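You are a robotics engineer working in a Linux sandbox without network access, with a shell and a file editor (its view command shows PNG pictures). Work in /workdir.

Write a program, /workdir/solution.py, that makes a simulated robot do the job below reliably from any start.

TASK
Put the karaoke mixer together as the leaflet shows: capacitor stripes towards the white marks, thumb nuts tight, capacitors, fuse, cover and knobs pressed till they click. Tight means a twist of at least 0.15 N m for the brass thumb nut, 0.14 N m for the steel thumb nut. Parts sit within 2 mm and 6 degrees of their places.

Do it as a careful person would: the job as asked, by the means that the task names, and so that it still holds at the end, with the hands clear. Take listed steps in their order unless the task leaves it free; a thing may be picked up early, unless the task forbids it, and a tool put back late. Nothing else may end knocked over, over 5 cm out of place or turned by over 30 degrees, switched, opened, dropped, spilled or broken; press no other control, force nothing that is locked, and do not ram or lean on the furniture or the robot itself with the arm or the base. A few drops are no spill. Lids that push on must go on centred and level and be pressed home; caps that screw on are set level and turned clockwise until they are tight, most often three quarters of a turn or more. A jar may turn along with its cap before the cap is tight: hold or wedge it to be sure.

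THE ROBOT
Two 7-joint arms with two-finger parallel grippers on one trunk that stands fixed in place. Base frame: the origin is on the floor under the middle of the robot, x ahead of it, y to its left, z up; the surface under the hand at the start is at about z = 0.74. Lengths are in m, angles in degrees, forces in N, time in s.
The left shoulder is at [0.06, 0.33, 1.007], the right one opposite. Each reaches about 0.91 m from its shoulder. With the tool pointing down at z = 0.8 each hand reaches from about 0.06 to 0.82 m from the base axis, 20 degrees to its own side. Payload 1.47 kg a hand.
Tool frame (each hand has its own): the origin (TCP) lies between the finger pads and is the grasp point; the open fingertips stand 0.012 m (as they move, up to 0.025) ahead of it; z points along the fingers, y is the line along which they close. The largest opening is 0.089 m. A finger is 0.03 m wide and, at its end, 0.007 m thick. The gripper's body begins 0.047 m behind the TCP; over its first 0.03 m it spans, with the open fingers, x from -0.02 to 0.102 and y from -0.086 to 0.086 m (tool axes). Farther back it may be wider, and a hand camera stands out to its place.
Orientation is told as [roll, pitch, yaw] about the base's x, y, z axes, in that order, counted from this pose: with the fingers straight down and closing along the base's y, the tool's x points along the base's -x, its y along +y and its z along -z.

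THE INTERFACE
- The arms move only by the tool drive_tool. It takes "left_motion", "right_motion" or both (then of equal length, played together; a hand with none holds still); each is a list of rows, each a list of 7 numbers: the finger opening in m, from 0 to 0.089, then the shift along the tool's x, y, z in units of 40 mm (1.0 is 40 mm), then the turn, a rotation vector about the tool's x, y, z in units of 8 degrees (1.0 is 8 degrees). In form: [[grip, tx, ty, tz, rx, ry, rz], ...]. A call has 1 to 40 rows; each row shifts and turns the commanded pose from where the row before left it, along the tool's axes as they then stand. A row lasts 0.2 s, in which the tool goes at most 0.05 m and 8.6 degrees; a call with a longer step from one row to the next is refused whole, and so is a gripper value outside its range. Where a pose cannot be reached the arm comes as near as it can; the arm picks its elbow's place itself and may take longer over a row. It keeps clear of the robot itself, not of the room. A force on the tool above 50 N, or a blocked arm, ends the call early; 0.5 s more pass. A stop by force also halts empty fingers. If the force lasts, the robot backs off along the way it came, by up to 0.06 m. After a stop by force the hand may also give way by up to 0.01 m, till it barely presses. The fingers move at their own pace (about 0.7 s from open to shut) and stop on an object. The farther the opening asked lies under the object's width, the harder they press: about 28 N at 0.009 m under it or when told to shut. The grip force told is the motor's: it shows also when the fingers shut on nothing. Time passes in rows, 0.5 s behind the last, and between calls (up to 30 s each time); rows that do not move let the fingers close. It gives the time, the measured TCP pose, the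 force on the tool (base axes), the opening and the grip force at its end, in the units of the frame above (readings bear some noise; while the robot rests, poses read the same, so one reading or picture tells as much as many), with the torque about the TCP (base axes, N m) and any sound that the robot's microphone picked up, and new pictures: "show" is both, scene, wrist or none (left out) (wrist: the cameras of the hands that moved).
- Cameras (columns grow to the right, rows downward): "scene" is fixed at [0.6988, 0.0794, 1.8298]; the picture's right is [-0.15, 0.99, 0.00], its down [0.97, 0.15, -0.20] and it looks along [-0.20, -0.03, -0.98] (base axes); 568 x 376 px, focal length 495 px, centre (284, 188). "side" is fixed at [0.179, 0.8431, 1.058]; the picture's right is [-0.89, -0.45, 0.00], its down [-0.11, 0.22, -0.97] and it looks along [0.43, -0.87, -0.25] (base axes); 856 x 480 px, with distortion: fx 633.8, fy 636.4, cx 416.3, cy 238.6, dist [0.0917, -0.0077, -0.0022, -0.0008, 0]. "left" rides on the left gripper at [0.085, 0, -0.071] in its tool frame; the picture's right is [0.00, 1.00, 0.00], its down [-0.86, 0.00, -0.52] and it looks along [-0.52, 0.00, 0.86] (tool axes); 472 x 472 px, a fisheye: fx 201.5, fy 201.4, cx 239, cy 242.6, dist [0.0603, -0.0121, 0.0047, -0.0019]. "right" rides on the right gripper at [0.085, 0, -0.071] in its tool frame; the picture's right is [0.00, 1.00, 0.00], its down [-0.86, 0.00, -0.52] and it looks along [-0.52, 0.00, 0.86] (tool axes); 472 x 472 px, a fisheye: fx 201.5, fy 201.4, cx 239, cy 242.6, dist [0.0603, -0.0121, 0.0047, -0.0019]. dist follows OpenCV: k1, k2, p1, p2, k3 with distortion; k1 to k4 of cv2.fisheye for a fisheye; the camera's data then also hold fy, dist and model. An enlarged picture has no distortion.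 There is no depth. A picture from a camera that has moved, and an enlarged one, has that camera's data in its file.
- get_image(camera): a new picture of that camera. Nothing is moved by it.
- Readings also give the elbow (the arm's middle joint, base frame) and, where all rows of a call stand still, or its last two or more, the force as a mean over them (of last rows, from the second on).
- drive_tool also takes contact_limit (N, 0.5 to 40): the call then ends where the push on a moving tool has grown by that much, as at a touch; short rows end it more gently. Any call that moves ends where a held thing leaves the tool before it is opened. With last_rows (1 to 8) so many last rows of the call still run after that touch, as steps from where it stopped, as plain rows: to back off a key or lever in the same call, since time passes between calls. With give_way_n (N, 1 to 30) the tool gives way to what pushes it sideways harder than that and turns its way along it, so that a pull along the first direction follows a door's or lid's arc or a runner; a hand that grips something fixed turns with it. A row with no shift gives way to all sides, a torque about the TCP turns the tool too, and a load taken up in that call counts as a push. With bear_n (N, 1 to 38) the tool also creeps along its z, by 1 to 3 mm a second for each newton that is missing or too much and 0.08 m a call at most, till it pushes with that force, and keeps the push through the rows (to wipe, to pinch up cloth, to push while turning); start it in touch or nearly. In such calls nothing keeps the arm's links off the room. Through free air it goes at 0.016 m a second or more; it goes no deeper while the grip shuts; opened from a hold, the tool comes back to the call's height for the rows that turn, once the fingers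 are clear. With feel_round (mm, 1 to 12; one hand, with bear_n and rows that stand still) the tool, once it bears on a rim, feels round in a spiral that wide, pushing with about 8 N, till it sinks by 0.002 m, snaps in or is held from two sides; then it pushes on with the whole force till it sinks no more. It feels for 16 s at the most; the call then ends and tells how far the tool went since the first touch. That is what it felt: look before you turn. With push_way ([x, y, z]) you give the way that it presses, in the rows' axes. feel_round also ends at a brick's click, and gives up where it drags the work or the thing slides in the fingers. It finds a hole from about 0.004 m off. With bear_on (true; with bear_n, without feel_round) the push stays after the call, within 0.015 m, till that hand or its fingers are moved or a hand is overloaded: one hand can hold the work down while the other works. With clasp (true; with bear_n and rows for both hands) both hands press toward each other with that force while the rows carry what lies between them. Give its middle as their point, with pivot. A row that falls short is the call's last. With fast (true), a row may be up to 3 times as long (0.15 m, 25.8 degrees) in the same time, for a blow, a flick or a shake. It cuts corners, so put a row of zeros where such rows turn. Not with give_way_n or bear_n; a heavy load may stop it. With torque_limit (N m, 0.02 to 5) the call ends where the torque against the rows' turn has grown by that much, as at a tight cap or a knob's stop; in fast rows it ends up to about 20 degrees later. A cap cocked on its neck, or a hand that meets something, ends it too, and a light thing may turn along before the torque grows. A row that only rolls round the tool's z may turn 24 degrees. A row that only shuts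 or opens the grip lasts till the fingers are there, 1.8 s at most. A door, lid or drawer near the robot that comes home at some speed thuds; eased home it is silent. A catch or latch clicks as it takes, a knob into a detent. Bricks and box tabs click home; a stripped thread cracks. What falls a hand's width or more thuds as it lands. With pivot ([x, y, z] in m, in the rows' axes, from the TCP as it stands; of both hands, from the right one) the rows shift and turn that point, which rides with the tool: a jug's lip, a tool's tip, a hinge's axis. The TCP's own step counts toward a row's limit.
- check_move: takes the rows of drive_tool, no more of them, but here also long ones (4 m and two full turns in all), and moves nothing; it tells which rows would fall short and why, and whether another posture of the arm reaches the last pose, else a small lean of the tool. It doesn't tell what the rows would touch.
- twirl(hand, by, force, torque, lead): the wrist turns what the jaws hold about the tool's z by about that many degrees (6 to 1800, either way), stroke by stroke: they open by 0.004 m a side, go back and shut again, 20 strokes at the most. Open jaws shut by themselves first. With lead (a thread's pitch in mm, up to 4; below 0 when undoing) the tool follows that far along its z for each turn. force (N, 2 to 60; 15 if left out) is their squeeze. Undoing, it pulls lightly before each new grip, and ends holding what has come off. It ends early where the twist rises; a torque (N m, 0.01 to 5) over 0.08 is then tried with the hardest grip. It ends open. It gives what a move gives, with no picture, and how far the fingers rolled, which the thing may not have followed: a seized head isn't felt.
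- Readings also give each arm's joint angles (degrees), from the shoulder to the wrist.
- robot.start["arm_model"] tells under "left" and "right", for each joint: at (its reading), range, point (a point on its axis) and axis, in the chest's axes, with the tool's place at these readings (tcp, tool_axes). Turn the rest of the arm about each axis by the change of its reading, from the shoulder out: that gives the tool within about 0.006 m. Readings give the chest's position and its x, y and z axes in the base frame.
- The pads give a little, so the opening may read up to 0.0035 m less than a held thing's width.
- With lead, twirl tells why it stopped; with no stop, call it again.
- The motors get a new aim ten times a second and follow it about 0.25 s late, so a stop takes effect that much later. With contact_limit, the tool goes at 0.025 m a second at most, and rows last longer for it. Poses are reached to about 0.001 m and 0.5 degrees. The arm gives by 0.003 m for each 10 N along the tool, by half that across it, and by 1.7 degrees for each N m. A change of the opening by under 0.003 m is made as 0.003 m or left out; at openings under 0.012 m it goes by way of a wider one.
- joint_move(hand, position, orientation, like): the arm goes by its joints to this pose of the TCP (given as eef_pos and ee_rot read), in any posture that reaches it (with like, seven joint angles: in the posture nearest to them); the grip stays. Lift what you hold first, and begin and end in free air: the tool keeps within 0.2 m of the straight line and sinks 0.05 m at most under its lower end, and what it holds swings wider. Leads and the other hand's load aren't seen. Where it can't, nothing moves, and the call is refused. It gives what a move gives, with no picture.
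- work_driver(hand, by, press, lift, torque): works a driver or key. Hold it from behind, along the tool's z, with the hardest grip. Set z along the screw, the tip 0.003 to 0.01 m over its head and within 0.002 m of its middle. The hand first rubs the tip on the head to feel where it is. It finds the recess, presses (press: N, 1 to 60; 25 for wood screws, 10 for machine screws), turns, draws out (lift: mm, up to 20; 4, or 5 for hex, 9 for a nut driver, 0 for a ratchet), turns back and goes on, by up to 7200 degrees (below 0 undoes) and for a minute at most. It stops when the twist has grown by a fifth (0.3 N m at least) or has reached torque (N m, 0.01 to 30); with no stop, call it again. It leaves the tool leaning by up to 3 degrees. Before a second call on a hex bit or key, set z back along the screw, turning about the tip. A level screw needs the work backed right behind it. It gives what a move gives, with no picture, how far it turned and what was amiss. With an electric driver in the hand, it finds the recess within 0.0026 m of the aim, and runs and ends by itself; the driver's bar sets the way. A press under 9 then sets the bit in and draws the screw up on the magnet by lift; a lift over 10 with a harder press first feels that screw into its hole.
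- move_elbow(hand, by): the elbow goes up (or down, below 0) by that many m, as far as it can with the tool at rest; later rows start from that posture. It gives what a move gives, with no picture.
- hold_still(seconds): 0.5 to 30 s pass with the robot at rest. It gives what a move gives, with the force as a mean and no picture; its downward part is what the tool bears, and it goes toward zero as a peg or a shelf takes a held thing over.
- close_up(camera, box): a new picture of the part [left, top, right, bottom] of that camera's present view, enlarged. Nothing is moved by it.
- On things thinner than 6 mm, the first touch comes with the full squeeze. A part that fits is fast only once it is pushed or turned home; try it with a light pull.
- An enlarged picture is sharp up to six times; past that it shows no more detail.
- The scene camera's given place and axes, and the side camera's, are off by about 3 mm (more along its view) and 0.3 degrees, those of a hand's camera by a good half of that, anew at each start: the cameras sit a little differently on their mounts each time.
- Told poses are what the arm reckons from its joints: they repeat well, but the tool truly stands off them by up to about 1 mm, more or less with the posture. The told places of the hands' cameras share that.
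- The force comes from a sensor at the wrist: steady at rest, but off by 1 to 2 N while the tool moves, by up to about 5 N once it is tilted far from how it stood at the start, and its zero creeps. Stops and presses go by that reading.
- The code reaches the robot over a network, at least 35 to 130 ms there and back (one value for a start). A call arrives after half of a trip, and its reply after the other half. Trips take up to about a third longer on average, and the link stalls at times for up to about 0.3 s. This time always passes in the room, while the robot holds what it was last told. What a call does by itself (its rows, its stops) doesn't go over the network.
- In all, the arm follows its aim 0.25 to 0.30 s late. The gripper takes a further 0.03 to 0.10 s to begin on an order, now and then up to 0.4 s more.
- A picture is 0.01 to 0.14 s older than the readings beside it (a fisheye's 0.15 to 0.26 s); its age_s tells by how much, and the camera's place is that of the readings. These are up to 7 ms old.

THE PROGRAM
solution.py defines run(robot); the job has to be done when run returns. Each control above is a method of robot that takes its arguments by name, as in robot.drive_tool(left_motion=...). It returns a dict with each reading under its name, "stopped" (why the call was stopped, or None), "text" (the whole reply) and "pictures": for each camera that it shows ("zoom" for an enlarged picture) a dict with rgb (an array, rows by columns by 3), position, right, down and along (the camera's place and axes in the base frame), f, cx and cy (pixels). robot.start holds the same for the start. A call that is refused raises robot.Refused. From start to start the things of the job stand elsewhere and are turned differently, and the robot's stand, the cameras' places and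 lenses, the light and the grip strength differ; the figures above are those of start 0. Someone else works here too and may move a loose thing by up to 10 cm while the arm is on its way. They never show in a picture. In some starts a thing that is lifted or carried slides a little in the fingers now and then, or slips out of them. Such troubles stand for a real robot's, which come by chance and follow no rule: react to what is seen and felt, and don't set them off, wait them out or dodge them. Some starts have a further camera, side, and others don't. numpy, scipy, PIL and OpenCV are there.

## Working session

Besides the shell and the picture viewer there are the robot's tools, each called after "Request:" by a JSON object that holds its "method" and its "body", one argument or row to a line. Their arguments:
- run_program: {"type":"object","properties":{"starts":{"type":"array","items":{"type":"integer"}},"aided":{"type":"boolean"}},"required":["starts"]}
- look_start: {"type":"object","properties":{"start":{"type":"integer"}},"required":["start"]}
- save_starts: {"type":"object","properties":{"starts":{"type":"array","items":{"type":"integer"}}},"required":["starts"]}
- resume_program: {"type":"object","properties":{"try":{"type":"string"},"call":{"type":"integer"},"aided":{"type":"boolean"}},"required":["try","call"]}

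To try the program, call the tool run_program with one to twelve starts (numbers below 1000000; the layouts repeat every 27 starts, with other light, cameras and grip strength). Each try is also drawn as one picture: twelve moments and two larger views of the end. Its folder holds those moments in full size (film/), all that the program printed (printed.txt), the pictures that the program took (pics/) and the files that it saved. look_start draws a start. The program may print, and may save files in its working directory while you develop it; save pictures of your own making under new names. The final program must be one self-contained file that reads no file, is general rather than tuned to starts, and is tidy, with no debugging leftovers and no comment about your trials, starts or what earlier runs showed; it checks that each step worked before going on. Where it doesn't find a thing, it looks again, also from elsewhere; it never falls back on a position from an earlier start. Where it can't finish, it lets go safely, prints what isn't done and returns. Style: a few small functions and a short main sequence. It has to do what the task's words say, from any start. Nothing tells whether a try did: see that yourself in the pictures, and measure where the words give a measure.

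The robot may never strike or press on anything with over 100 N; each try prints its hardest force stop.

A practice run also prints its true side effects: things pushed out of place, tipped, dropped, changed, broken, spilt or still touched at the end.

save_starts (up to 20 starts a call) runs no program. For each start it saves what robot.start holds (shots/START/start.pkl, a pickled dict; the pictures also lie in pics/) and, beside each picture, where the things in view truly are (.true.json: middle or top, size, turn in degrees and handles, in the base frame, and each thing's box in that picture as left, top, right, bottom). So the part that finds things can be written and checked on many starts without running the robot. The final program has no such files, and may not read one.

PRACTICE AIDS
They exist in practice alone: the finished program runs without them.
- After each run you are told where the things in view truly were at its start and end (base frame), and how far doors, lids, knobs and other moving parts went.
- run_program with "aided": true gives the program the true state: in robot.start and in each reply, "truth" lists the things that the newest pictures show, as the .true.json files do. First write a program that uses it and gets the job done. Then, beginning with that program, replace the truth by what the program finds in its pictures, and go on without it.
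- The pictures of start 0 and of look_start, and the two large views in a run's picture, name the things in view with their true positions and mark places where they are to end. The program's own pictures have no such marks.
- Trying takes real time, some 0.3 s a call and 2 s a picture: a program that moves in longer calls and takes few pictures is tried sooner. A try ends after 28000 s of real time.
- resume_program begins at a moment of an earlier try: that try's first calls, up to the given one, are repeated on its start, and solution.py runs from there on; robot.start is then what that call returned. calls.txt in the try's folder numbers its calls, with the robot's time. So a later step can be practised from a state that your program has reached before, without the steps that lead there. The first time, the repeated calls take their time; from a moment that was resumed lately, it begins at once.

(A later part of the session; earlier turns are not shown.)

View /workdir/pics/m.png

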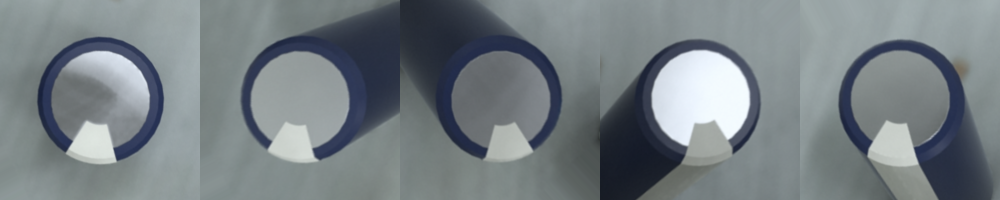

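```bash
cd /workdir && ls -la . src dev && cat src/a_head.py src/b_parts.py
```

```text
.:
total 36
drwxr-xr-x  8 agent agent 4096 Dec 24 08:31 .
drwxr-xr-x 22 root  root  4096 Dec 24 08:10 ..
drwxr-xr-x  3 agent agent 4096 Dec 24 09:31 dev
drwxr-xr-x  2 agent agent 4096 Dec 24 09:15 pics
drwxr-xr-x 26 agent agent 4096 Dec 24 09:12 runs
drwxr-xr-x 29 agent agent 4096 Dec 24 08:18 shots
-rw-r--r--  1 agent agent  862 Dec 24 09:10 solution.py
drwxr-xr-x  2 agent agent 4096 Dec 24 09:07 src
drwxr-xr-x  3 agent agent 4096 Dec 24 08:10 start0

dev:
total 91780
drwxr-xr-x 3 agent agent     4096 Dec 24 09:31 .
drwxr-xr-x 8 agent agent     4096 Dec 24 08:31 ..
-rw-r--r-- 1 agent agent 22740784 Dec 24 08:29 D7.pkl
-rw-r--r-- 1 agent agent 71153387 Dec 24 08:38 D8.pkl
drwxr-xr-x 2 agent agent     4096 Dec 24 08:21 __pycache__
-rw-r--r-- 1 agent agent     3920 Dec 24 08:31 arm0.py
-rw-r--r-- 1 agent agent     6172 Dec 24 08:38 ba.py
-rw-r--r-- 1 agent agent     1011 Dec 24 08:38 ba2.py
-rw-r--r-- 1 agent agent     1336 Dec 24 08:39 ba3.py
-rw-r--r-- 1 agent agent      795 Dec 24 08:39 ba4.py
-rw-r--r-- 1 agent agent      814 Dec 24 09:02 ba5.py
-rw-r--r-- 1 agent agent     2393 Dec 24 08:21 lib.py
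-rw-r--r-- 1 agent agent     2060 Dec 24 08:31 models0.py
-rw-r--r-- 1 agent agent      624 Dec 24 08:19 mont.py
-rw-r--r-- 1 agent agent     2501 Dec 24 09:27 off.py
-rw-r--r-- 1 agent agent     1006 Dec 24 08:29 ortho.py
-rw-r--r-- 1 agent agent      657 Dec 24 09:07 rec.py
-rw-r--r-- 1 agent agent     4354 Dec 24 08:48 t1.py
-rw-r--r-- 1 agent agent      638 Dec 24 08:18 table.py
-rw-r--r-- 1 agent agent     2391 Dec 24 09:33 tf.py
-rw-r--r-- 1 agent agent      328 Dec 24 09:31 tf.sh

src:
total 48
drwxr-xr-x 2 agent agent  4096 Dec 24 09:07 .
drwxr-xr-x 8 agent agent  4096 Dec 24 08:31 ..
-rw-r--r-- 1 agent agent  5369 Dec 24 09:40 a_head.py
-rw-r--r-- 1 agent agent  4166 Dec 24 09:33 b_parts.py
-rw-r--r-- 1 agent agent 15193 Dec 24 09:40 c_vision.py
-rw-r--r-- 1 agent agent  4809 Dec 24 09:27 d_arm.py
"""Puts the karaoke mixer together.

Every part is described by a few blocks and drums. The hand cameras find the parts by matching
the edges and colours of these shapes, on the bench, in the fingers and on the chassis.
Lengths are in mm, angles in degrees, and poses are 4 x 4 matrices in the base frame.
"""
from collections import defaultdict, namedtuple
from dataclasses import dataclass
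from functools import cache

import cv2
import numpy as np
from scipy.ndimage import correlate1d
from scipy.spatial.transform import Rotation

BENCH = 740.0
UP = np.array([0.0, 0.0, 1.0])
STAR = np.vstack([np.eye(3), -np.eye(3)])
CUBE = np.array([(x, y, z) for x in (-1, 1) for y in (-1, 1) for z in (-1, 1)], float)


# ---------------------------------------------------------------- poses and shapes

def shift(x=0.0, y=0.0, z=0.0):
    pose = np.eye(4)
    pose[:3, 3] = x, y, z
    return pose


def turn(x=0.0, y=0.0, z=0.0):
    pose = np.eye(4)
    pose[:3, :3] = cv2.Rodrigues(np.radians([x, y, z]))[0]
    return pose


def turn_of(pose):
    return Rotation.from_matrix(pose[:3, :3]).as_rotvec(degrees=True)


def inverse(pose):
    return np.linalg.inv(pose)


def apply(pose, points):
    return np.asarray(points, float) @ pose[:3, :3].T + pose[:3, 3]


def nudge(by):
    """A shift by by[:3] with a turn by by[3:]."""
    return shift(*by[:3]) @ turn(*by[3:])


def length(vectors):
    return np.linalg.norm(vectors, axis=-1)


def bearing(vector):
    return np.degrees(np.arctan2(vector[1], vector[0]))


def wrapped(angle):
    return (angle + 180) % 360 - 180


Solid = namedtuple("Solid", "round middle half colour")


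def block(x, y, width, depth, foot, top, colour=None):
    return Solid(False, (x, y, (foot + top) / 2), (width / 2, depth / 2, (top - foot) / 2), colour)


def drum(x, y, diameter, foot, top, colour=None):
    return block(x, y, diameter, diameter, foot, top, colour)._replace(round=True)


def corners(solids):
    """The corners of the box around these solids."""
    middles, halves = np.array([solid[1:3] for solid in solids]).swapaxes(0, 1)
    return np.where(CUBE < 0, (middles - halves).min(0), (middles + halves).max(0))


def grid(reach, step):
    """Level shifts that fill a disc."""
    line = np.arange(-int(reach / step), int(reach / step) + 1) * step
    shifts = np.stack(np.meshgrid(line, line, [0.0]), -1).reshape(-1, 3)
    return shifts[length(shifts) < 1.1 * reach]


def line(solid, place, axis, spacing):
    count = int(2 * solid.half[axis] / spacing)
    ways = np.tile(np.eye(3)[axis], (count, 1))
    return np.hstack([solid.middle + (place + ways * np.linspace(-1, 1, count + 2)[1:-1, None]) * solid.half, ways])


@cache
def rims(solid, spacing):
    """Rows of a point and a direction along the edges of a solid."""
    levels = (1, -1) if solid.half[2] > 0.3 else (1,)
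    if solid.round:
        angle = np.linspace(0, 2 * np.pi, max(12, int(6.3 * solid.half[0] / spacing)), endpoint=False)
        cos, sin = np.cos(angle), np.sin(angle)
        return np.vstack([np.c_[solid.middle + np.c_[cos, sin, 0 * cos + z] * solid.half, -sin, cos, 0 * cos] for z in levels])
    lines = [((x, y, 0), 2) for x in (-1, 1) for y in (-1, 1)]
    lines += [each for side in (-1, 1) for z in levels for each in (((0, side, z), 0), ((side, 0, z), 1))]
    return np.vstack([line(solid, place, axis, spacing) for place, axis in lines])


def outline(solids, eye, spacing):
    """The edge points that a body turns to the eye, and the edges' directions."""
    edges = [rims(solid, spacing) for solid in solids]
    for solid in solids:
        away = (eye - solid.middle)[:2]
        if solid.round and solid.half[2] > spacing and length(away) > 1.5 * solid.half[0]:
            sides = np.radians(bearing(away)) + np.arccos(solid.half[0] / length(away)) * np.array([-1, 1])
            edges += [line(solid, (np.cos(side), np.sin(side), 0), 2, spacing) for side in sides]
    edges = np.vstack(edges)
    edges = edges[entries(solids, eye, edges[:, :3], -0.1).min(0) > 0.997]
    return edges[:, :3], edges[:, 3:]


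def entries(solids, eye, points, grow=0.0):
    """How far along each ray from the eye to a point (0 to 1) it enters each solid; inf if never."""
    start = np.float32(eye - [solid.middle for solid in solids]).T[..., None]
    half = np.maximum(np.float32([solid.half for solid in solids]) + grow, 1e-3).T[..., None]
    ray = np.float32(points - eye + 1e-6).T.copy()[:, None]
    middle, spread = -start / ray, half / abs(ray)
    enter, leave = (middle - spread).max(0), (middle + spread).min(0)
    drums = np.array([solid.round for solid in solids])
    (x, y, _), square = start[:, drums], ray[0] ** 2 + ray[1] ** 2
    nearest = -(ray[0] * x + ray[1] * y) / square
    chord = half[0, drums] ** 2 * square - (ray[0] * y - ray[1] * x) ** 2
    chord = np.sign(chord) * np.sqrt(abs(chord)) / square
    enter[drums], leave[drums] = np.maximum(enter[drums], nearest - chord), np.minimum(leave[drums], nearest + chord)
    return np.where((enter <= leave) & (enter > 0), enter, np.inf)


def in_sight(bodies, eye, points):
    """Which points no body (solids, pose) hides from the eye."""
    clear = np.ones(len(points), bool)
    for solids, pose in bodies:
        back = inverse(pose)
        clear &= entries(solids, apply(back, eye), apply(back, points), 1.0).min(0) > 0.997
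    return clear


# ---------------------------------------------------------------- the kit

@dataclass(eq=False)
class Kind:
    name: str
    mark: str                    # the colour that gives it away
    solids: list
    symmetry: int                # how many turns about z look alike; 0 for all
    spans: tuple = (None, None)  # width between the fingers when they close along x, along y
    grip: tuple = (0, 0, 0)      # where the fingertips go


POTS = (-20, 8, 36, 69)
CHASSIS = Kind("chassis", "green", [
    block(0, 0, 233.6, 127.6, 4.5, 6.7, "pale"), block(30, 33, 151, 42.8, 8.7, 10.4, "green"),
    block(82, 33, 18.2, 21.3, 10.4, 10.6, "pale"), block(41, 33, 10, 22.8, 10.5, 20.6, "black"),
    drum(-81, 33, 6, 7, 46.2), drum(-81, 33, 4, 47.5, 47.6),
    *[block(x, 16, 12.2, 7, 10.4, 10.6, "pale") for x in (-26, 8)],
    *[drum(x, 33, 23.9, 10.5, 17.8) for x in (-26, 8)],
    *[block(x, -33, 6, 35.9, 7, 15.9, "black") for x in (-70, 0, 70)],
    *[drum(x, -33, 9, 7, 15.9) for x in (-101, 101)], *[drum(x, -33, 4.9, 16, 44.4) for x in (-101, 101)],
    *[block(82 + x, 33, 2.5, 26.4, 10.5, 15.5, "pale") for x in (-14.7, 14.7)],
    *[block(82, 33 + y, 20.4, 2.5, 10.5, 15.5, "pale") for y in (-18.7, 18.7)],
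    *[block(x, 33, 2.5, 40, 7, 18) for x in (-110.5, 110.5)],
    *[block(x, 33 + y, 14, 2.5, 7, 18) for x in (-47, 59) for y in (-24.5, 24.5)]], 1)
TRANSFORMER = Kind("transformer", "orange", [
    drum(0, 0, 47.8, 4.6, 19.7, "orange"), drum(0, 0, 12, 0, 23.9)], 0, (48, 48), (0, 0, 12))
DISC = Kind("clamp disc", "black", [
    drum(0, 0, 35.3, 0, 2, "pale"), drum(0, 0, 17.7, 2, 7, "pale"), drum(0, 0, 7, 7, 7.1, "black")],
    0, (18, 18), (0, 0, 2.4))
BRASS_NUT = Kind("brass thumb nut", "brass", [
    drum(0, 0, 24.4, 0, 11, "brass"), drum(0, 0, 6.6, 11, 11.1, "black")], 0, (25, 25), (0, 0, 1.5))
STEEL_NUT = Kind("steel thumb nut", "black", [
    drum(0, 0, 19.2, 0, 11, "pale"), drum(0, 0, 5.7, 11, 11.1, "black")], 0, (20, 20), (0, 0, 1.5))
CAPACITOR = Kind("capacitor", "black", [
    drum(0, 0, 18, 0.3, 31.2, "black"), drum(0, 0, 14, 31.9, 32, "pale")], 0, (18, 18), (0, 0, 14))
FUSE = Kind("fuse", "red", [
    block(0, 0, 5.5, 18.8, 7, 20, "red"), *[block(0, y, 0.8, 5.2, 0, 7, "pale") for y in (-4.6, 4.6)]],
    2, (5.6, 19), (0, 0, 9))
HEAT_SINK = Kind("heat sink", "black", [
    block(0, 0, 25.9, 33.9, 0.3, 3, "black"), *[block(0, y, 25.8, 1.8, 3, 36, "black") for y in np.linspace(-16, 16, 7)]],
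    2, (26, 34), (0, 0, 14))
BOARD = Kind("tone board", "tan", [
    block(0, 0, 213.9, 42, 1.5, 2, "tan"), *[drum(x, 0, 6, 0, 2.1) for x in (-101, 101)],
    *[block(x, 0, 15.6, 15.7, 2.2, 13, "green") for x in POTS], *[drum(x, 0, 6, 13, 27.7) for x in POTS],
    *[block(-62, y, 31.5, 2.6, 2, 6.6, "black") for y in (-13.8, 13.8)],
    *[block(-62 + x, 0, 2.6, 17.5, 2, 6.6, "black") for x in (-23.8, 23.8)]], 1, (None, 16), (8, 0, 3))
RADIO = Kind("radio module", "red", [
    block(0, 0, 43.4, 23.6, 0.3, 16.7, "black"), block(-6.9, 3.6, 23.7, 9.7, 17, 17.1, "red"),
    block(13.1, 4.1, 11.5, 5.5, 17, 17.1), *[block(x, -6, 6.6, 4.7, 17, 17.1, "pale") for x in (-14.7, -4.9, 4.9, 14.7)]],
    1, (44, 24), (0, 0, 6.5))
FACE_PLATE = Kind("face plate", "blue", [
    block(0, 0, 229.6, 57.5, 0, 26.8, "blue"), block(-62, 0, 47, 27, 26.9, 27, "other"),
    *[drum(x, 0, 8.9, 26.9, 27) for x in POTS], *[drum(x, 0, 5.7, 26.9, 27) for x in (-101, 101)]],
    1, (None, 58), (0, 0, 12))
KNOB = Kind("black knob", "cyan", [
    drum(0, 0, 17.5, 0.4, 14.5, "black"), drum(0, 0, 12, 15.9, 16, "cyan")], 0, (17, 17), (0, 0, 3))
BIG_KNOB = Kind("silver knob", "cyan", [
    drum(0, 0, 25.3, 0.4, 14.5, "pale"), drum(0, 0, 19.9, 15.9, 16, "cyan")], 0, (25, 25), (0, 0, 3))
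COVER = Kind("cover", "black", [
    block(0, 0, 229.5, 57.7, 0, 47.7, "black"),
    *[block(side * x, 0, 2.9, 33.8, 47.9, 48) for side in (-1, 1) for x in range(60, 101, 8)]],
    2, (None, 58), (0, 0, 33))
LEAFLET = Kind("leaflet", "blue", [
    block(0, 50.5, 420, 95, -0.1, 0, "pale"), block(120, 28, 124, 32, 0.3, 0.4, "blue"),
    block(120, 67, 124, 32, 0.3, 0.4, "black"), block(-40, 52.5, 160, 91, 0.1, 0.2),
    block(-160, 52.5, 80, 91, 0.1, 0.2)], 1)
```

```bash
cd /workdir && cat src/c_vision.py src/d_arm.py
```

```text
# ---------------------------------------------------------------- seeing

HUES = {"red": 357, "orange": 22, "tan": 33, "brass": 45, "green": 135, "cyan": 205, "blue": 228}
REACHES = (2, 1.5, 1, 1, 0.7, 0.5)
NO_SHIFT = np.zeros((1, 3))


def camera_pose(picture):
    pose = shift(*np.multiply(picture["position"], 1000))
    pose[:3, :3] = Rotation.from_matrix(np.c_[picture["right"], picture["down"], picture["along"]]).as_matrix()
    return pose


def sample(image, pixels):
    return cv2.remap(image, pixels, None, cv2.INTER_LINEAR, borderMode=cv2.BORDER_REPLICATE)


class View:
    """An enlarged picture, the camera's pose and the bodies (solids, pose) that may block its sight."""

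    def __init__(self, picture, correction, blockers):
        self.rgb = cv2.GaussianBlur(picture["rgb"].astype(np.float32), (0, 0), 0.8)
        self.told, self.focal, self.centre = camera_pose(picture), picture["f"], (picture["cx"], picture["cy"])
        self.correct(correction)
        self.blockers, self.maps = [], {}
        for body in blockers:
            self.block(*body)

    def correct(self, correction):
        self.pose = self.told @ correction
        self.eye = self.pose[:3, 3]
        self.matrix = self.pose[:3, :3] @ [[self.focal, 0, 0], [0, self.focal, 0], [*self.centre, 1]]

    def block(self, solids, pose):
        pixels = self.project(apply(pose, corners(solids)))
        self.blockers.append((pixels.min(0), pixels.max(0), (solids, pose)))

    def project(self, points, shifts=0 * UP):
        points, shifts = np.float32((points - self.eye) @ self.matrix), np.float32(shifts @ self.matrix)
        x, y, depth = (points[..., axis] + shifts[..., axis] for axis in range(3))
        depth = np.maximum(depth, np.float32(1))
        return np.stack([x / depth, y / depth], -1)

    def rays(self, pixels):
        return np.c_[pixels, np.ones(len(pixels))] @ inverse(self.matrix)

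    def pixel_size(self, point):
        return max((point - self.eye) @ self.pose[:3, 2], 50) / self.focal

    def frames(self, pixels):
        """Whether the region of these pixels reaches into the picture."""
        pixels = pixels.reshape(-1, 2)
        return (pixels.max(0) > 0).all() and (pixels.min(0) < self.rgb.shape[1::-1]).all()

    def inside(self, pixels):
        (rows, columns, _), x, y = self.rgb.shape, pixels[..., 0], pixels[..., 1]
        return (x > 3) & (x < columns - 4) & (y > 3) & (y < rows - 4)

    def unblocked(self, points):
        pixels = self.project(points)
        low, high = pixels.min(0, initial=np.inf), pixels.max(0, initial=-np.inf)
        bodies = [body for start, end, body in self.blockers if (start < high).all() and (end > low).all()]
        return in_sight(bodies, self.eye, points)

    def shows(self, points):
        return self.inside(self.project(points)) & self.unblocked(points)

    def likeness(self, colour):
        """How much each pixel has that colour, 0 to 1, with the grey bench taken as white."""
        if colour not in self.maps:
            pixels = self.rgb[::5, ::5].reshape(-1, 3) + 1
            greyness = pixels.min(1) / pixels.max(1)
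            greys = pixels[greyness >= min(0.65, np.quantile(greyness, 0.7))]
            white = np.median(greys[greys[:, 1] >= 0.6 * np.quantile(greys[:, 1], 0.9)], 0)
            hue, saturation, value = cv2.split(cv2.cvtColor(self.rgb / white, cv2.COLOR_RGB2HSV))
            vivid, black = np.clip((saturation - 0.12) / 0.25, 0, 1), np.clip((0.8 - value) / 0.4, 0, 1)
            self.maps.update(black=black, pale=(1 - vivid) * np.clip((value - 0.4) / 0.3, 0, 1))
            for name, middle in HUES.items():
                self.maps[name] = vivid * (value > 0.12) * np.clip((abs(abs(hue - middle) - 180) - 162) / 9, 0, 1)
        return self.maps[colour]

    def edge_map(self, blur):
        """For each pixel, the doubled angle across the edge there, as a vector that is long for plain edges."""
        if blur not in self.maps and blur > 1:
            self.maps[blur] = np.clip(cv2.GaussianBlur(self.edge_map(1), (0, 0), 0.5 * blur) * blur ** 0.6, -1, 1)
        elif blur not in self.maps:
            right, down = cv2.Sobel(self.rgb, -1, 1, 0) / 8, cv2.Sobel(self.rgb, -1, 0, 1) / 8
            products = right ** 2 - down ** 2, 2 * right * down, right ** 2 + down ** 2
            cos, sin, strength = (sum(cv2.split(each)) for each in products)
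            strength = cv2.dilate(strength, np.ones((3, 3)))[..., None]
            self.maps[blur] = cv2.merge([cos, sin]) / (strength + 2 * np.sqrt(strength) + 1)
        return self.maps[blur]

    def surface(self, solids, pose):
        """Points that a body shows to this view, and some beside it, by the colour to expect."""
        middle, size, angle = cv2.minAreaRect(self.project(apply(pose, corners(solids))))
        box = cv2.boxPoints((middle, tuple(np.add(size, 0.25 * min(size))), angle))
        spread = np.outer(np.arange(150 + 20 * len(solids)), (0.7548777, 0.5698403)) % 1
        rays = self.rays(box[0] + spread @ (box[[1, 3]] - box[0])) * self.pixel_size(pose[:3, 3]) * self.focal
        enter = entries(solids, apply(inverse(pose), self.eye), apply(inverse(pose), self.eye + rays))
        hit = np.isfinite(enter.min(0))
        colours = np.where(hit, np.array([solid.colour or "" for solid in solids])[enter.argmin(0)], "other")
        points = self.eye + rays * np.where(hit, enter.min(0), 1)[:, None]
        return {colour: points[colours == colour] for colour in set(colours) - {""}}

    def edges(self, solids, pose):
        """The edge points of a body that this view shows, and the edges' directions, in the body's frame."""
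        points, ways = outline(solids, apply(inverse(pose), self.eye), np.clip(max(solids[0].half) / 20, 0.6, 2))
        shown = self.shows(apply(pose, points))
        return points[shown], ways[shown]

    def nearest_edges(self, points, ways, reach):
        """For each edge point: the direction across it, how far off the picture's edge is, and how plain."""
        across = np.cross(points - self.eye, ways)
        across /= length(across)[:, None] + 1e-9
        pixel = self.pixel_size(points.mean(0))
        reach = max(reach, 2 * pixel)
        offsets = np.arange(-reach - pixel, reach + 1.1 * pixel, pixel / 2)
        lines = points[:, None] + offsets[:, None] * across[:, None]
        profile = sum(sample(self.rgb, self.project(lines, k * pixel * ways[:, None])) for k in (-1.5, 0, 1.5)) / 3
        slope = length(profile[:, 2:] - profile[:, :-2])
        before, here, after = slope[:, :-2], slope[:, 1:-1], slope[:, 2:]
        peaks = here * ((here > before) & (here >= after))
        best = np.arange(len(points)), (peaks * np.exp(-(offsets[2:-2] / reach) ** 2)).argmax(1)
        between = np.clip((after - before)[best] / (abs(2 * here - before - after)[best] + 1e-6), -1, 1)
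        return across, offsets[2:-2][best[1]] + between * pixel / 4, np.clip((peaks[best] - 2) / 8, 0, 1)

    def pulls(self, pose, edges, reach, frames):
        """Weighted equations (last column: the right side) for nudges in these frames that bring the edges home."""
        points = apply(pose, edges[0])
        across, gap, plain = self.nearest_edges(points, edges[1] @ pose[:3, :3].T, reach)
        pixel = self.pixel_size(points.mean(0))
        weight = np.sqrt(plain / (1 + (gap / max(0.4 * reach, 0.6 * pixel)) ** 2)) / (0.3 + pixel)
        levers = [each @ frame[:3, :3] for frame in frames
                  for each in (across, np.radians(np.cross(points - frame[:3, 3], across)))]
        return weight[:, None] * np.column_stack([*levers, gap])


def solve(equations, so_far, slack):
    """The unknowns that best meet the equations and stay within about their slack."""
    equations = np.vstack([*equations, np.c_[np.diag(1 / np.array(slack)), -so_far / slack]])
    return so_far + np.linalg.lstsq(equations[:, :-1], equations[:, -1], rcond=None)[0]


def fit(solids, guess, views, slack, frame=None, reaches=REACHES):
    """Draws a body onto the edges in the views, by a nudge in the frame's axes of about the slack at most."""
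    frame = shift(*guess[:3, 3]) if frame is None else frame
    outlines = [(view, view.edges(solids, guess)) for view in views]
    pose, moved = guess, np.zeros(6)
    for reach in reaches:
        moved = solve([view.pulls(pose, edges, reach, [frame]) for view, edges in outlines if len(edges[0])], moved, slack)
        pose = frame @ nudge(moved) @ inverse(frame) @ guess
    return pose


def calibrate(chassis, views):
    """How a camera truly sits on its mount, from its views of the chassis with the hand turned differently."""
    starts = [sharpen(CHASSIS, chassis, [view], 3, 1)[1] for view in views]
    outlines = [view.edges(CHASSIS.solids, start) for view, start in zip(views, starts)]
    moved = np.zeros(12)
    for reach in (2, 2, *REACHES):
        equations = []
        for view, edges, start in zip(views, outlines, starts):
            pulls = view.pulls(start, edges, reach, [chassis, view.pose])
            ahead = inverse(chassis @ nudge(moved[:6])) @ start
            pulls[:, -1] += pulls[:, :6] @ np.r_[ahead[:3, 3], turn_of(ahead)]
            equations.append(pulls)
        moved = solve(equations, moved, (9, 9, 0.001, 0.001, 0.001, 9, 0.3, 0.3, 0.3, 0.03, 0.03, 0.03))
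        starts = [chassis @ nudge(moved[:6])] * len(views)
        for view in views:
            view.correct(nudge(-moved[6:]))
    return nudge(-moved[6:]), starts[0]


def agreement(solids, mark, pose, views, shifts=NO_SHIFT, blur=0.3):
    """How well a body's edges and colours agree with the views, 0 to 1, for each shift of its pose."""
    sums, counts, wholes = defaultdict(float), defaultdict(float), defaultdict(float)
    for view in views:
        if not view.frames(view.project(apply(pose, corners(solids)), shifts[:, None])):
            continue
        points, ways = outline(solids, apply(inverse(pose), view.eye), max(blur, max(solids[0].half) / 25, 1.2))
        points, ways = apply(pose, points), ways @ pose[:3, :3].T
        along = 2 * np.radians(bearing((view.project(points, ways) - view.project(points)).T))
        edge_map = view.edge_map(2 ** round(np.log2(np.clip(blur / view.pixel_size(pose[:3, 3]), 1, 16))))
        for name, points in {"edges": points, **view.surface(solids, pose)}.items():
            pixels = view.project(points, shifts[:, None])
            if name == "edges":
                found = sample(edge_map, pixels)
                found = -found[..., 0] * np.cos(along) - found[..., 1] * np.sin(along)
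            else:
                found = 1 - sample(view.likeness(mark), pixels) if name == "other" else sample(view.likeness(name), pixels)
            shown = view.inside(pixels) & view.unblocked(points)
            sums[name] += (found * shown).sum(1)
            counts[name] += shown.sum(1)
            wholes[name] = max(wholes[name], len(points))
    means = {name: sums[name] / np.maximum(counts[name], 0.6 * wholes[name]) for name in sums}
    edges, marked = means.pop("edges", np.zeros(len(shifts))), means.pop(mark, 0)
    return (2 * edges + marked + sum(means.values()) / max(len(means), 1)) / 4


def best_of(solids, mark, pose, views, shifts, yaws, blur, pivot):
    """The best (agreement, pose) among these shifts and turns about an upright axis through the pivot."""
    poses = [shift(*pivot) @ turn(z=yaw) @ shift(*-pivot) @ pose for yaw in yaws]
    scores = np.array([agreement(solids, mark, each, views, shifts, blur) for each in poses])
    yaw, place = np.unravel_index(scores.argmax(), scores.shape)
    return scores.max(), shift(*shifts[place]) @ poses[yaw]


def symmetry(kind, pose):
    return kind.symmetry if abs(pose[2, 2]) > 0.7 else 1


def with_stripe(pose, views):
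    """The pose of a standing capacitor, turned so that its -y points at the white stripe on its rim."""
    angles = np.radians(np.arange(360))
    rim = apply(pose, [np.c_[radius * np.sin(angles), -radius * np.cos(angles), 0 * angles + 31.7] for radius in (7.8, 8.2, 8.6)])
    pattern = np.r_[-np.ones(16), np.ones(31), -np.ones(16)]
    match = np.zeros(360)
    for view in views:
        if view.shows(rim[1]).all():
            light = np.sqrt(sample(view.rgb, view.project(rim)).min(2).mean(0))
            match += correlate1d(light, pattern, mode="wrap")
    return pose @ turn(z=match.argmax())


def sharpen(kind, pose, views, step, twist):
    """Tries ever smaller shifts and turns on the bench around a rough pose, and ends with a fit."""
    turns = np.arange(-2, 3) if symmetry(kind, pose) else np.zeros(1)
    while step > 1.3:
        step, twist, middle = step / 2.5, twist / 2.5, apply(pose, kind.solids[0].middle)
        pose = best_of(kind.solids, kind.mark, pose, views, grid(5 * step, step), twist * turns, step, middle)[1]
    pose = fit(kind.solids, pose, views, (3, 3, 0.001, 0.001, 0.001, 5 if turns.any() else 0.001))
    if kind is CAPACITOR and pose[2, 2] > 0.7:
        pose = with_stripe(pose, views)
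    return agreement(kind.solids, kind.mark, pose, views)[0], pose


def sightings(mark, height, views):
    """Places at that height where a patch of this solid's size and colour shows, plainest first."""
    found = []
    for view in views:
        size = min(mark.half[:2]) * view.focal / (view.eye[2] - height)
        likeness = view.likeness(mark.colour)
        patch = cv2.stackBlur(likeness, (int(2.5 * size) | 1,) * 2) - cv2.blur(likeness, (int(6 * size) | 1,) * 2)
        rows, columns = np.nonzero((patch > 0.08) & (patch == cv2.dilate(patch, np.ones((int(3 * size) | 1,) * 2))))
        rays = view.rays(np.c_[columns, rows])
        places = view.eye + rays * (height - view.eye[2]) / rays[:, 2:]
        shown = view.shows(places) & (length(places - view.eye) < 600)
        found += zip(patch[rows, columns][shown], places[shown])
    places = np.zeros((0, 3))
    for _, place in sorted(found, key=lambda each: -each[0]):
        if (length(places - place) > max(mark.half[:2])).all():
            places = np.vstack([places, place])
    return places


def search(kind, rest, views, vacant):
    """Where a thing that rests on the bench in this way may be: (agreement, pose), best first."""
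    mark = next(solid for solid in kind.solids if solid.colour == kind.mark)
    middle, step = apply(rest, mark.middle), max(1.5, min(mark.half[:2]) / 4, max(mark.half) / 14)
    shifts = grid(0.8 * max(mark.half) + 2 * step, step)
    yaws = np.arange(0, 360 / symmetry(kind, rest), 12) if symmetry(kind, rest) else [0]
    yaws = np.arange(-24, 25, 4) if kind is LEAFLET else yaws
    places = [place for place in sightings(mark, BENCH + middle[2], views) if vacant(place)]
    rough = [best_of(kind.solids[:8], kind.mark, shift(*place - middle) @ rest, views, shifts, some, step, place)
             for place in places[:150 // len(yaws)] for some in np.array_split(yaws, 1 + len(yaws) // 6)]
    rough = sorted((each for each in rough if vacant(each[1][:3, 3])), key=lambda each: -each[0])
    found = [sharpen(kind, pose, views, step, 12) for score, pose in rough[:12] if score > 0.7 * rough[0][0]]
    return sorted(found, key=lambda each: -each[0])


# ---------------------------------------------------------------- the arms

DOWN = np.diag([-1.0, 1.0, -1.0, 1.0])
STILL = [0.0] * 6


def tool_pose(place, yaw, lean=(0, 0, 0)):
    return shift(*place) @ turn(*lean) @ turn(z=yaw) @ DOWN


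def lean_and_yaw(pose):
    axis = np.cross(UP, -pose[:3, 2])
    lean = axis / (length(axis) + 1e-12) * np.degrees(np.arctan2(length(axis), -pose[2, 2]))
    return lean, bearing(-(turn(*-lean) @ pose)[:, 0])


def fingertip(width):
    """How far the fingertips stand ahead of the tool's origin at this opening."""
    return np.interp(width, [0, 20, 30, 50, 70, 88.8], [24.8, 25.6, 25.2, 23, 18.8, 12.4])


def fingers(width):
    tip = fingertip(width)
    layers = (1.1, 29, 2.2, 1.7), (4.75, 29.4, 5.1, 0.9), (9.6, 29, 4.6, 17.5)
    return [block(0, side * (width / 2 + y), broad, thick, tip - 38.5, tip - back)
            for side in (-1, 1) for y, broad, thick, back in layers]


def hand(width):
    knuckles = [block(0, side * (width / 2 + 32), 37, 62, -60, fingertip(width) - 34) for side in (-1, 1)]
    return fingers(width) + knuckles + [block(0, 0, 40, 110, -150, -47)]


class Arm:
    def __init__(self, robot, name):
        self.robot, self.name, self.side = robot, name, 1 if name == "left" else -1
        model = robot.start["arm_model"][name]
        self.shoulder = 1000 * np.add(robot.start["chest position"], model["point"][0])
        self.roll_sense = -np.sign(np.dot(model["axis"][6], model["tool_axes"][2]))
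        self.read(robot.start)
        self.opening = 89.0
        self.lens = robot.start["pictures"][name]
        self.mount = inverse(self.pose) @ camera_pose(self.lens)
        self.correction = np.eye(4)

    def read(self, reply):
        self.pose = shift(*np.multiply(reply[self.name + "_eef_pos"], 1000))
        self.pose[:3, :3] = Rotation.from_euler("xyz", reply[self.name + "_ee_rot"], degrees=True).as_matrix()
        self.pose = self.pose @ DOWN
        self.width = 1000 * reply[self.name + "_gripper_width"]
        self.roll = 180 + self.roll_sense * reply[self.name + "_joint angles"][6]
        return reply

    def roll_at(self, pose):
        """The last joint's angle at a pose: 0 and 360 are its stops, with the camera towards the shoulder."""
        return (lean_and_yaw(pose)[1] - bearing(pose[:3, 3] - self.shoulder)) % 360

    def rows(self, goals, step):
        """Rows that lead through the goals, turning the way that keeps the last joint off its stops."""
        poses = [self.pose]
        roll = self.roll + wrapped(self.roll_at(self.pose) - self.roll)
        for goal in goals:
            start = poses[-1]
            (lean, yaw), (end_lean, end_yaw) = lean_and_yaw(start), lean_and_yaw(goal)
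            swing = wrapped(end_yaw - yaw)
            roll += swing - bearing(goal[:3, 3] - self.shoulder) + bearing(start[:3, 3] - self.shoulder)
            if not -10 < roll < 370:
                swing, roll = swing + roll % 360 - roll, roll % 360
            way = goal[:3, 3] - start[:3, 3]
            count = int(max(length(way) / step, (length(end_lean - lean) + abs(swing)) / 8.3)) + 1
            poses += [tool_pose(start[:3, 3] + way * t, yaw + swing * t, lean + (end_lean - lean) * t)
                      for t in np.arange(1, count + 1) / count]
        steps = [inverse(a) @ b for a, b in zip(poses, poses[1:])]
        return [[*(each[:3, 3] / 40), *(turn_of(each) / 8)] for each in steps]

    def motion(self, rows):
        return {self.name + "_motion": [[float(value) for value in (self.opening / 1000, *row)] for row in rows]}

    def drive(self, rows, **options):
        for first in range(0, len(rows), 40):
            reply = self.read(self.robot.drive_tool(**self.motion(rows[first:first + 40]), **options))
            if reply["stopped"]:
                break
        return reply

    def move(self, *goals, step=40, **options):
        return self.drive(self.rows(goals, step) + [STILL], **options)

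    def look(self, points, blockers=()):
        """An enlarged picture of the region of these points."""
        seen = apply(inverse(self.pose @ self.mount), points)
        flat = np.clip(seen[:, :2] / np.maximum(seen[:, 2:], 1), -1.5, 1.5)
        middle, half = (flat.max(0) + flat.min(0)) / 2, max(np.ptp(flat, axis=0).max() / 2, 0.15)
        lens = self.lens
        matrix = np.array([[lens["f"], 0, lens["cx"]], [0, lens["fy"], lens["cy"]], [0, 0, 1]])
        box = cv2.fisheye.distortPoints(np.array([[middle - half, middle + half]]), matrix, np.array(lens["dist"]))
        box = np.clip(box[0], 0, lens["rgb"].shape[1::-1]).round().astype(int).ravel().tolist()
        picture = self.robot.close_up(camera=self.name, box=box)["pictures"]["zoom"]
        return View(picture, self.correction, [(hand(self.width), self.pose), *blockers])
```

```bash
cd /workdir && cat dev/rec.py dev/off.py dev/tf.py dev/tf.sh dev/mont.py; cat solution.py
```

```text
import pickle,sys,time
np.set_printoptions(precision=2,suppress=True,linewidth=170)
class Rec:
    def __init__(s,robot):
        s.r=robot;s.start=robot.start;s.Refused=robot.Refused;s.f=open('rec.pkl','wb');s.n=0;s.t=robot.start['time_s'];s.truth=robot.start.get('truth');s.last=robot.start
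        pickle.dump(('start',{},dict(robot.start)),s.f)
    def __getattr__(s,name):
        def call(**k):
            r=getattr(s.r,name)(**k);s.n+=1;s.t=r.get('time_s',s.t);s.last=r
            if r.get('truth'):s.truth=r['truth']
            pickle.dump((name,k,dict(r)),s.f);s.f.flush();return r
        return call
sys.stdout=open('log.txt','w',buffering=1)
import pickle,glob,sys,time
def src():
    return ''.join(open(f).read() for f in sorted(glob.glob('/workdir/src/*.py')))
exec(src())
np.set_printoptions(precision=2,suppress=True,linewidth=170)
def recs(run):
    f=open(glob.glob(f'/workdir/runs/{run}*/rec.pkl')[0] if not run.endswith('.pkl') else run,'rb');out=[]
    while 1:
        try: out.append(pickle.load(f))
        except (EOFError,pickle.UnpicklingError): return out
def mont(ims,cols,sc=1,out='/workdir/pics/m.png'):
    h=max(i.shape[0] for i in ims);w=max(i.shape[1] for i in ims)
    ims=[np.pad(i,((0,h-i.shape[0]),(0,w-i.shape[1]),(0,0))) for i in ims]
    ims=[cv2.resize(i,None,fx=sc,fy=sc,interpolation=cv2.INTER_AREA) for i in ims]
    while len(ims)%cols: ims.append(ims[0]*0)
    cv2.imwrite(out,np.vstack([np.hstack(ims[i:i+cols]) for i in range(0,len(ims),cols)]))
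def bgr(rgb): return np.ascontiguousarray(np.clip(rgb,0,255)[...,::-1].astype(np.uint8))
def draw(v,bodies,im=None,col=(0,0,255),sp=1.5):
    im=bgr(v.rgb) if im is None else im
    for S,T in bodies:
        for u in v.project(apply(T,outline(S,apply(inverse(T),v.eye),sp)[0])): cv2.circle(im,tuple((u*16).astype(int)),11,col,-1,cv2.LINE_AA,4)
    return im
def ray(pic,u,v):
    T=camera_pose(pic);return T[:3,3],T[:3,:3]@[(u-pic['cx'])/pic['f'],(v-pic['cy'])/pic['f'],1]
def onz(pic,u,v,z=740):
    e,d=ray(pic,u,v);return e+d*(z-e[2])/d[2]
class Fake:
    def __init__(s,R): s.R=R;s.start=R[0][2]
    def close_up(s,**k): return s.q.pop(0)
def survey_views(run):
    R=recs(run);f=Fake(R);out=[];extra=[]
    for n in('left','right'):
        a=Arm(f,n);L=[]
        for name,k,r in R[1:]:
            if name=='drive_tool': a.read(r)
            if name=='close_up' and k['camera']==n: L.append((r,a.pose.copy()))
        vs=[View(r['pictures']['zoom'],a.correction,[(hand(a.width),p)]) for r,p in L];out+=vs[-6:-2];extra.append((a,vs[:-6],vs[-2:]))
    T={}
    for r in R:
        for t in r[2].get('truth') or []: T[t['name'],tuple(t['centre'])]=t
    return out,list(T.values()),extra
def true_of(kind,T): return [t for t in T if t['name'].endswith(kind.name)]
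def cal(vs,T,ex,far=False):
    t=true_of(CHASSIS,T)[0];C=shift(*np.multiply(t['centre'][:2],1e3),740)@turn(z=t['yaw']);out=[]
    for i,(a,v,_) in enumerate(ex):
        X,C2=calibrate(C,v);out.append(np.r_[X[:3,3],turn_of(X),C2[:2,3]-C[:2,3],turn_of(C2@inverse(C))[2],[agreement(CHASSIS.solids,'green',C2,[u])[0] for u in v]])
        for u in vs[4*i:4*i+4]:u.correct(X)
    return out
exec(open('/workdir/dev/off.py').read())
I=np.eye(4);ims=[]
def crop(vs,c,txt):
    ok=[v for v in vs if v.inside(v.project(c))];v=max(ok,key=lambda v:-abs(v.project(c)-236).max()) if ok else vs[0];u=v.project(c);k=v.pixel_size(c)*1.6
    im=cv2.warpAffine(bgr(v.rgb),np.array([[k,0,55-k*u[0]],[0,k,55-k*u[1]]]),(110,110),flags=cv2.INTER_CUBIC);cv2.putText(im,txt,(1,10),0,.35,(0,255,255));ims.append(im)
for s in sys.argv[2:]:
    vs,T,ex=survey_views(f'0*_start{s}');cal(vs,T,ex);txt=f'{s}:';t0=time.time();B=[]
    vacant=lambda p:in_sight(B,p+500*UP,np.array([[*p[:2],739]]))[0]
    for K,n,rest in[(CHASSIS,1,I),(FACE_PLATE,1,I),(COVER,1,I),(LEAFLET,1,turn(z=-90)@turn(x=75)),(BOARD,1,I),(TRANSFORMER,1,I),(RADIO,1,I),(BIG_KNOB,1,I),(KNOB,3,I),(BRASS_NUT,1,I),(FUSE,1,shift(z=2.8)@turn(y=90)),(HEAT_SINK,1,I),(CAPACITOR,2,I),(DISC,1,I),(STEEL_NUT,2,I)]:
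        t1=time.time();F=[];nm=K.name[:3]+K.name[-1:]
        for q,P in search(K,rest,vs,vacant):
            if all(length(P[:2,3]-Q[:2,3])>14 for _,Q in F):F.append((q,P))
        txt+=f' {nm}';tt=true_of(K,T)
        for t in tt:
            c=np.multiply(t['centre'],1e3)
            if all(length(apply(P,[0,0,10])[:2]-c[:2])>5 for q,P in F[:n]):
                P=shift(*c[:2],740)@turn(z=t['yaw'])@rest@shift(z=-10*(K is FUSE));crop(vs,c,f'{s} MISS {100*sharpen(K,P,vs,1.5,5)[0]:.0f}')
        for q,P in F[:n]:
            c=apply(P,[0,0,10]);e=''
            if tt:
                t=min(tt,key=lambda t:length(c[:2]-np.multiply(t['centre'][:2],1e3)));d=length(c[:2]-np.multiply(t['centre'][:2],1e3));a=wrapped((bearing((P@inverse(rest))[:,0])-t['yaw'])*(1 if K is FUSE else K.symmetry))
                if d>3.5 or abs(a)>8:e=f'!({d:.0f},{a:.0f})';crop(vs,c,f'{s} {nm}! {100*q:.0f}')
            txt+=f' {100*q:.0f}{e}'
            if K is LEAFLET:txt+=f'({P[0,3]:.0f},{P[1,3]:.0f},{bearing(P[:,0]):.0f})'
            B.append((K.solids,P))
            if K is LEAFLET:B[-1:]=[([block(0,-560,3000,400,-9,0),block(0,340,3000,400,0,900)],P@turn(x=-75)),([block(0,158,420,316,-100,0)],P)]
            for v in vs:v.block(*B[-1])
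        txt+=f'/{100*F[n][0]:.0f}' if len(F)>n else '/-'
        if len(F)>n and F[n][0]>F[n-1][0]-.08 and K is not LEAFLET:crop(vs,apply(F[n][1],[0,0,10]),f'{s} {nm}? {100*F[n][0]:.0f}')
    print(txt,f'{time.time()-t0:.0f}s',flush=True)
pickle.dump(ims,open(f'/tmp/tf{sys.argv[1]}.pkl','wb'))
export OMP_NUM_THREADS=1 OPENBLAS_NUM_THREADS=1 OPENCV_FOR_THREADS_NUM=1
python3 dev/tf.py a $1 & python3 dev/tf.py b $2; wait
python3 -c "
exec(open('/workdir/dev/off.py').read())
ims=pickle.load(open('/tmp/tfa.pkl','rb'))+pickle.load(open('/tmp/tfb.pkl','rb'));mont(ims or [np.zeros((9,9,3),np.uint8)],min(12,len(ims) or 1))"
import sys,cv2,numpy as np,glob
# mont.py out cols scale files...
out,cols,sc=sys.argv[1],int(sys.argv[2]),float(sys.argv[3])
fs=sys.argv[4:]
ims=[cv2.imread(f) for f in fs]
h=max(i.shape[0] for i in ims);w=max(i.shape[1] for i in ims)
T=[]
for f,i in zip(fs,ims):
    c=np.zeros((h,w,3),np.uint8);c[:i.shape[0],:i.shape[1]]=i
    c=cv2.resize(c,None,fx=sc,fy=sc,interpolation=cv2.INTER_AREA if sc<1 else cv2.INTER_CUBIC)
    cv2.putText(c,f.split('/')[-1][:-4],(2,12),0,0.4,(0,255,255),1)
    T.append(c)
while len(T)%cols:T.append(T[0]*0)
cv2.imwrite(out,np.vstack([np.hstack(T[i:i+cols]) for i in range(0,len(T),cols)]))
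for f in('src/a_head','src/b_parts','src/c_vision','src/d_arm','dev/rec'): exec(open(f'/workdir/{f}.py').read())
def run(robot):
    t0=time.time();robot=Rec(robot);arms=[Arm(robot,n) for n in('left','right')]
    c=[t for t in robot.truth if 'chassis' in t['name']][0];C=shift(*np.multiply(c['centre'][:2],1e3),740)@turn(z=c['yaw'])
    for a in arms:
        a.move(tool_pose([480,a.side*150,950],a.side*60))
        for yaw in(20,130):
            a.move(tool_pose([C[0,3]-10,C[1,3],860],a.side*yaw));a.look(apply(C,CUBE*[105,55,0]))
        for y in(130,400):
            a.move(tool_pose([640,a.side*(y+135),1060],a.side*90,(-15*a.side,0,0)))
            for x in(520,780): a.look(np.array([x,a.side*y,750])+CUBE*[150,150,0])
        a.calibrate();print(a.name,a.correction[:3,3],turn_of(a.correction),a.pose[:3,3],a.roll)
    print(time.time()-t0,robot.t)
```

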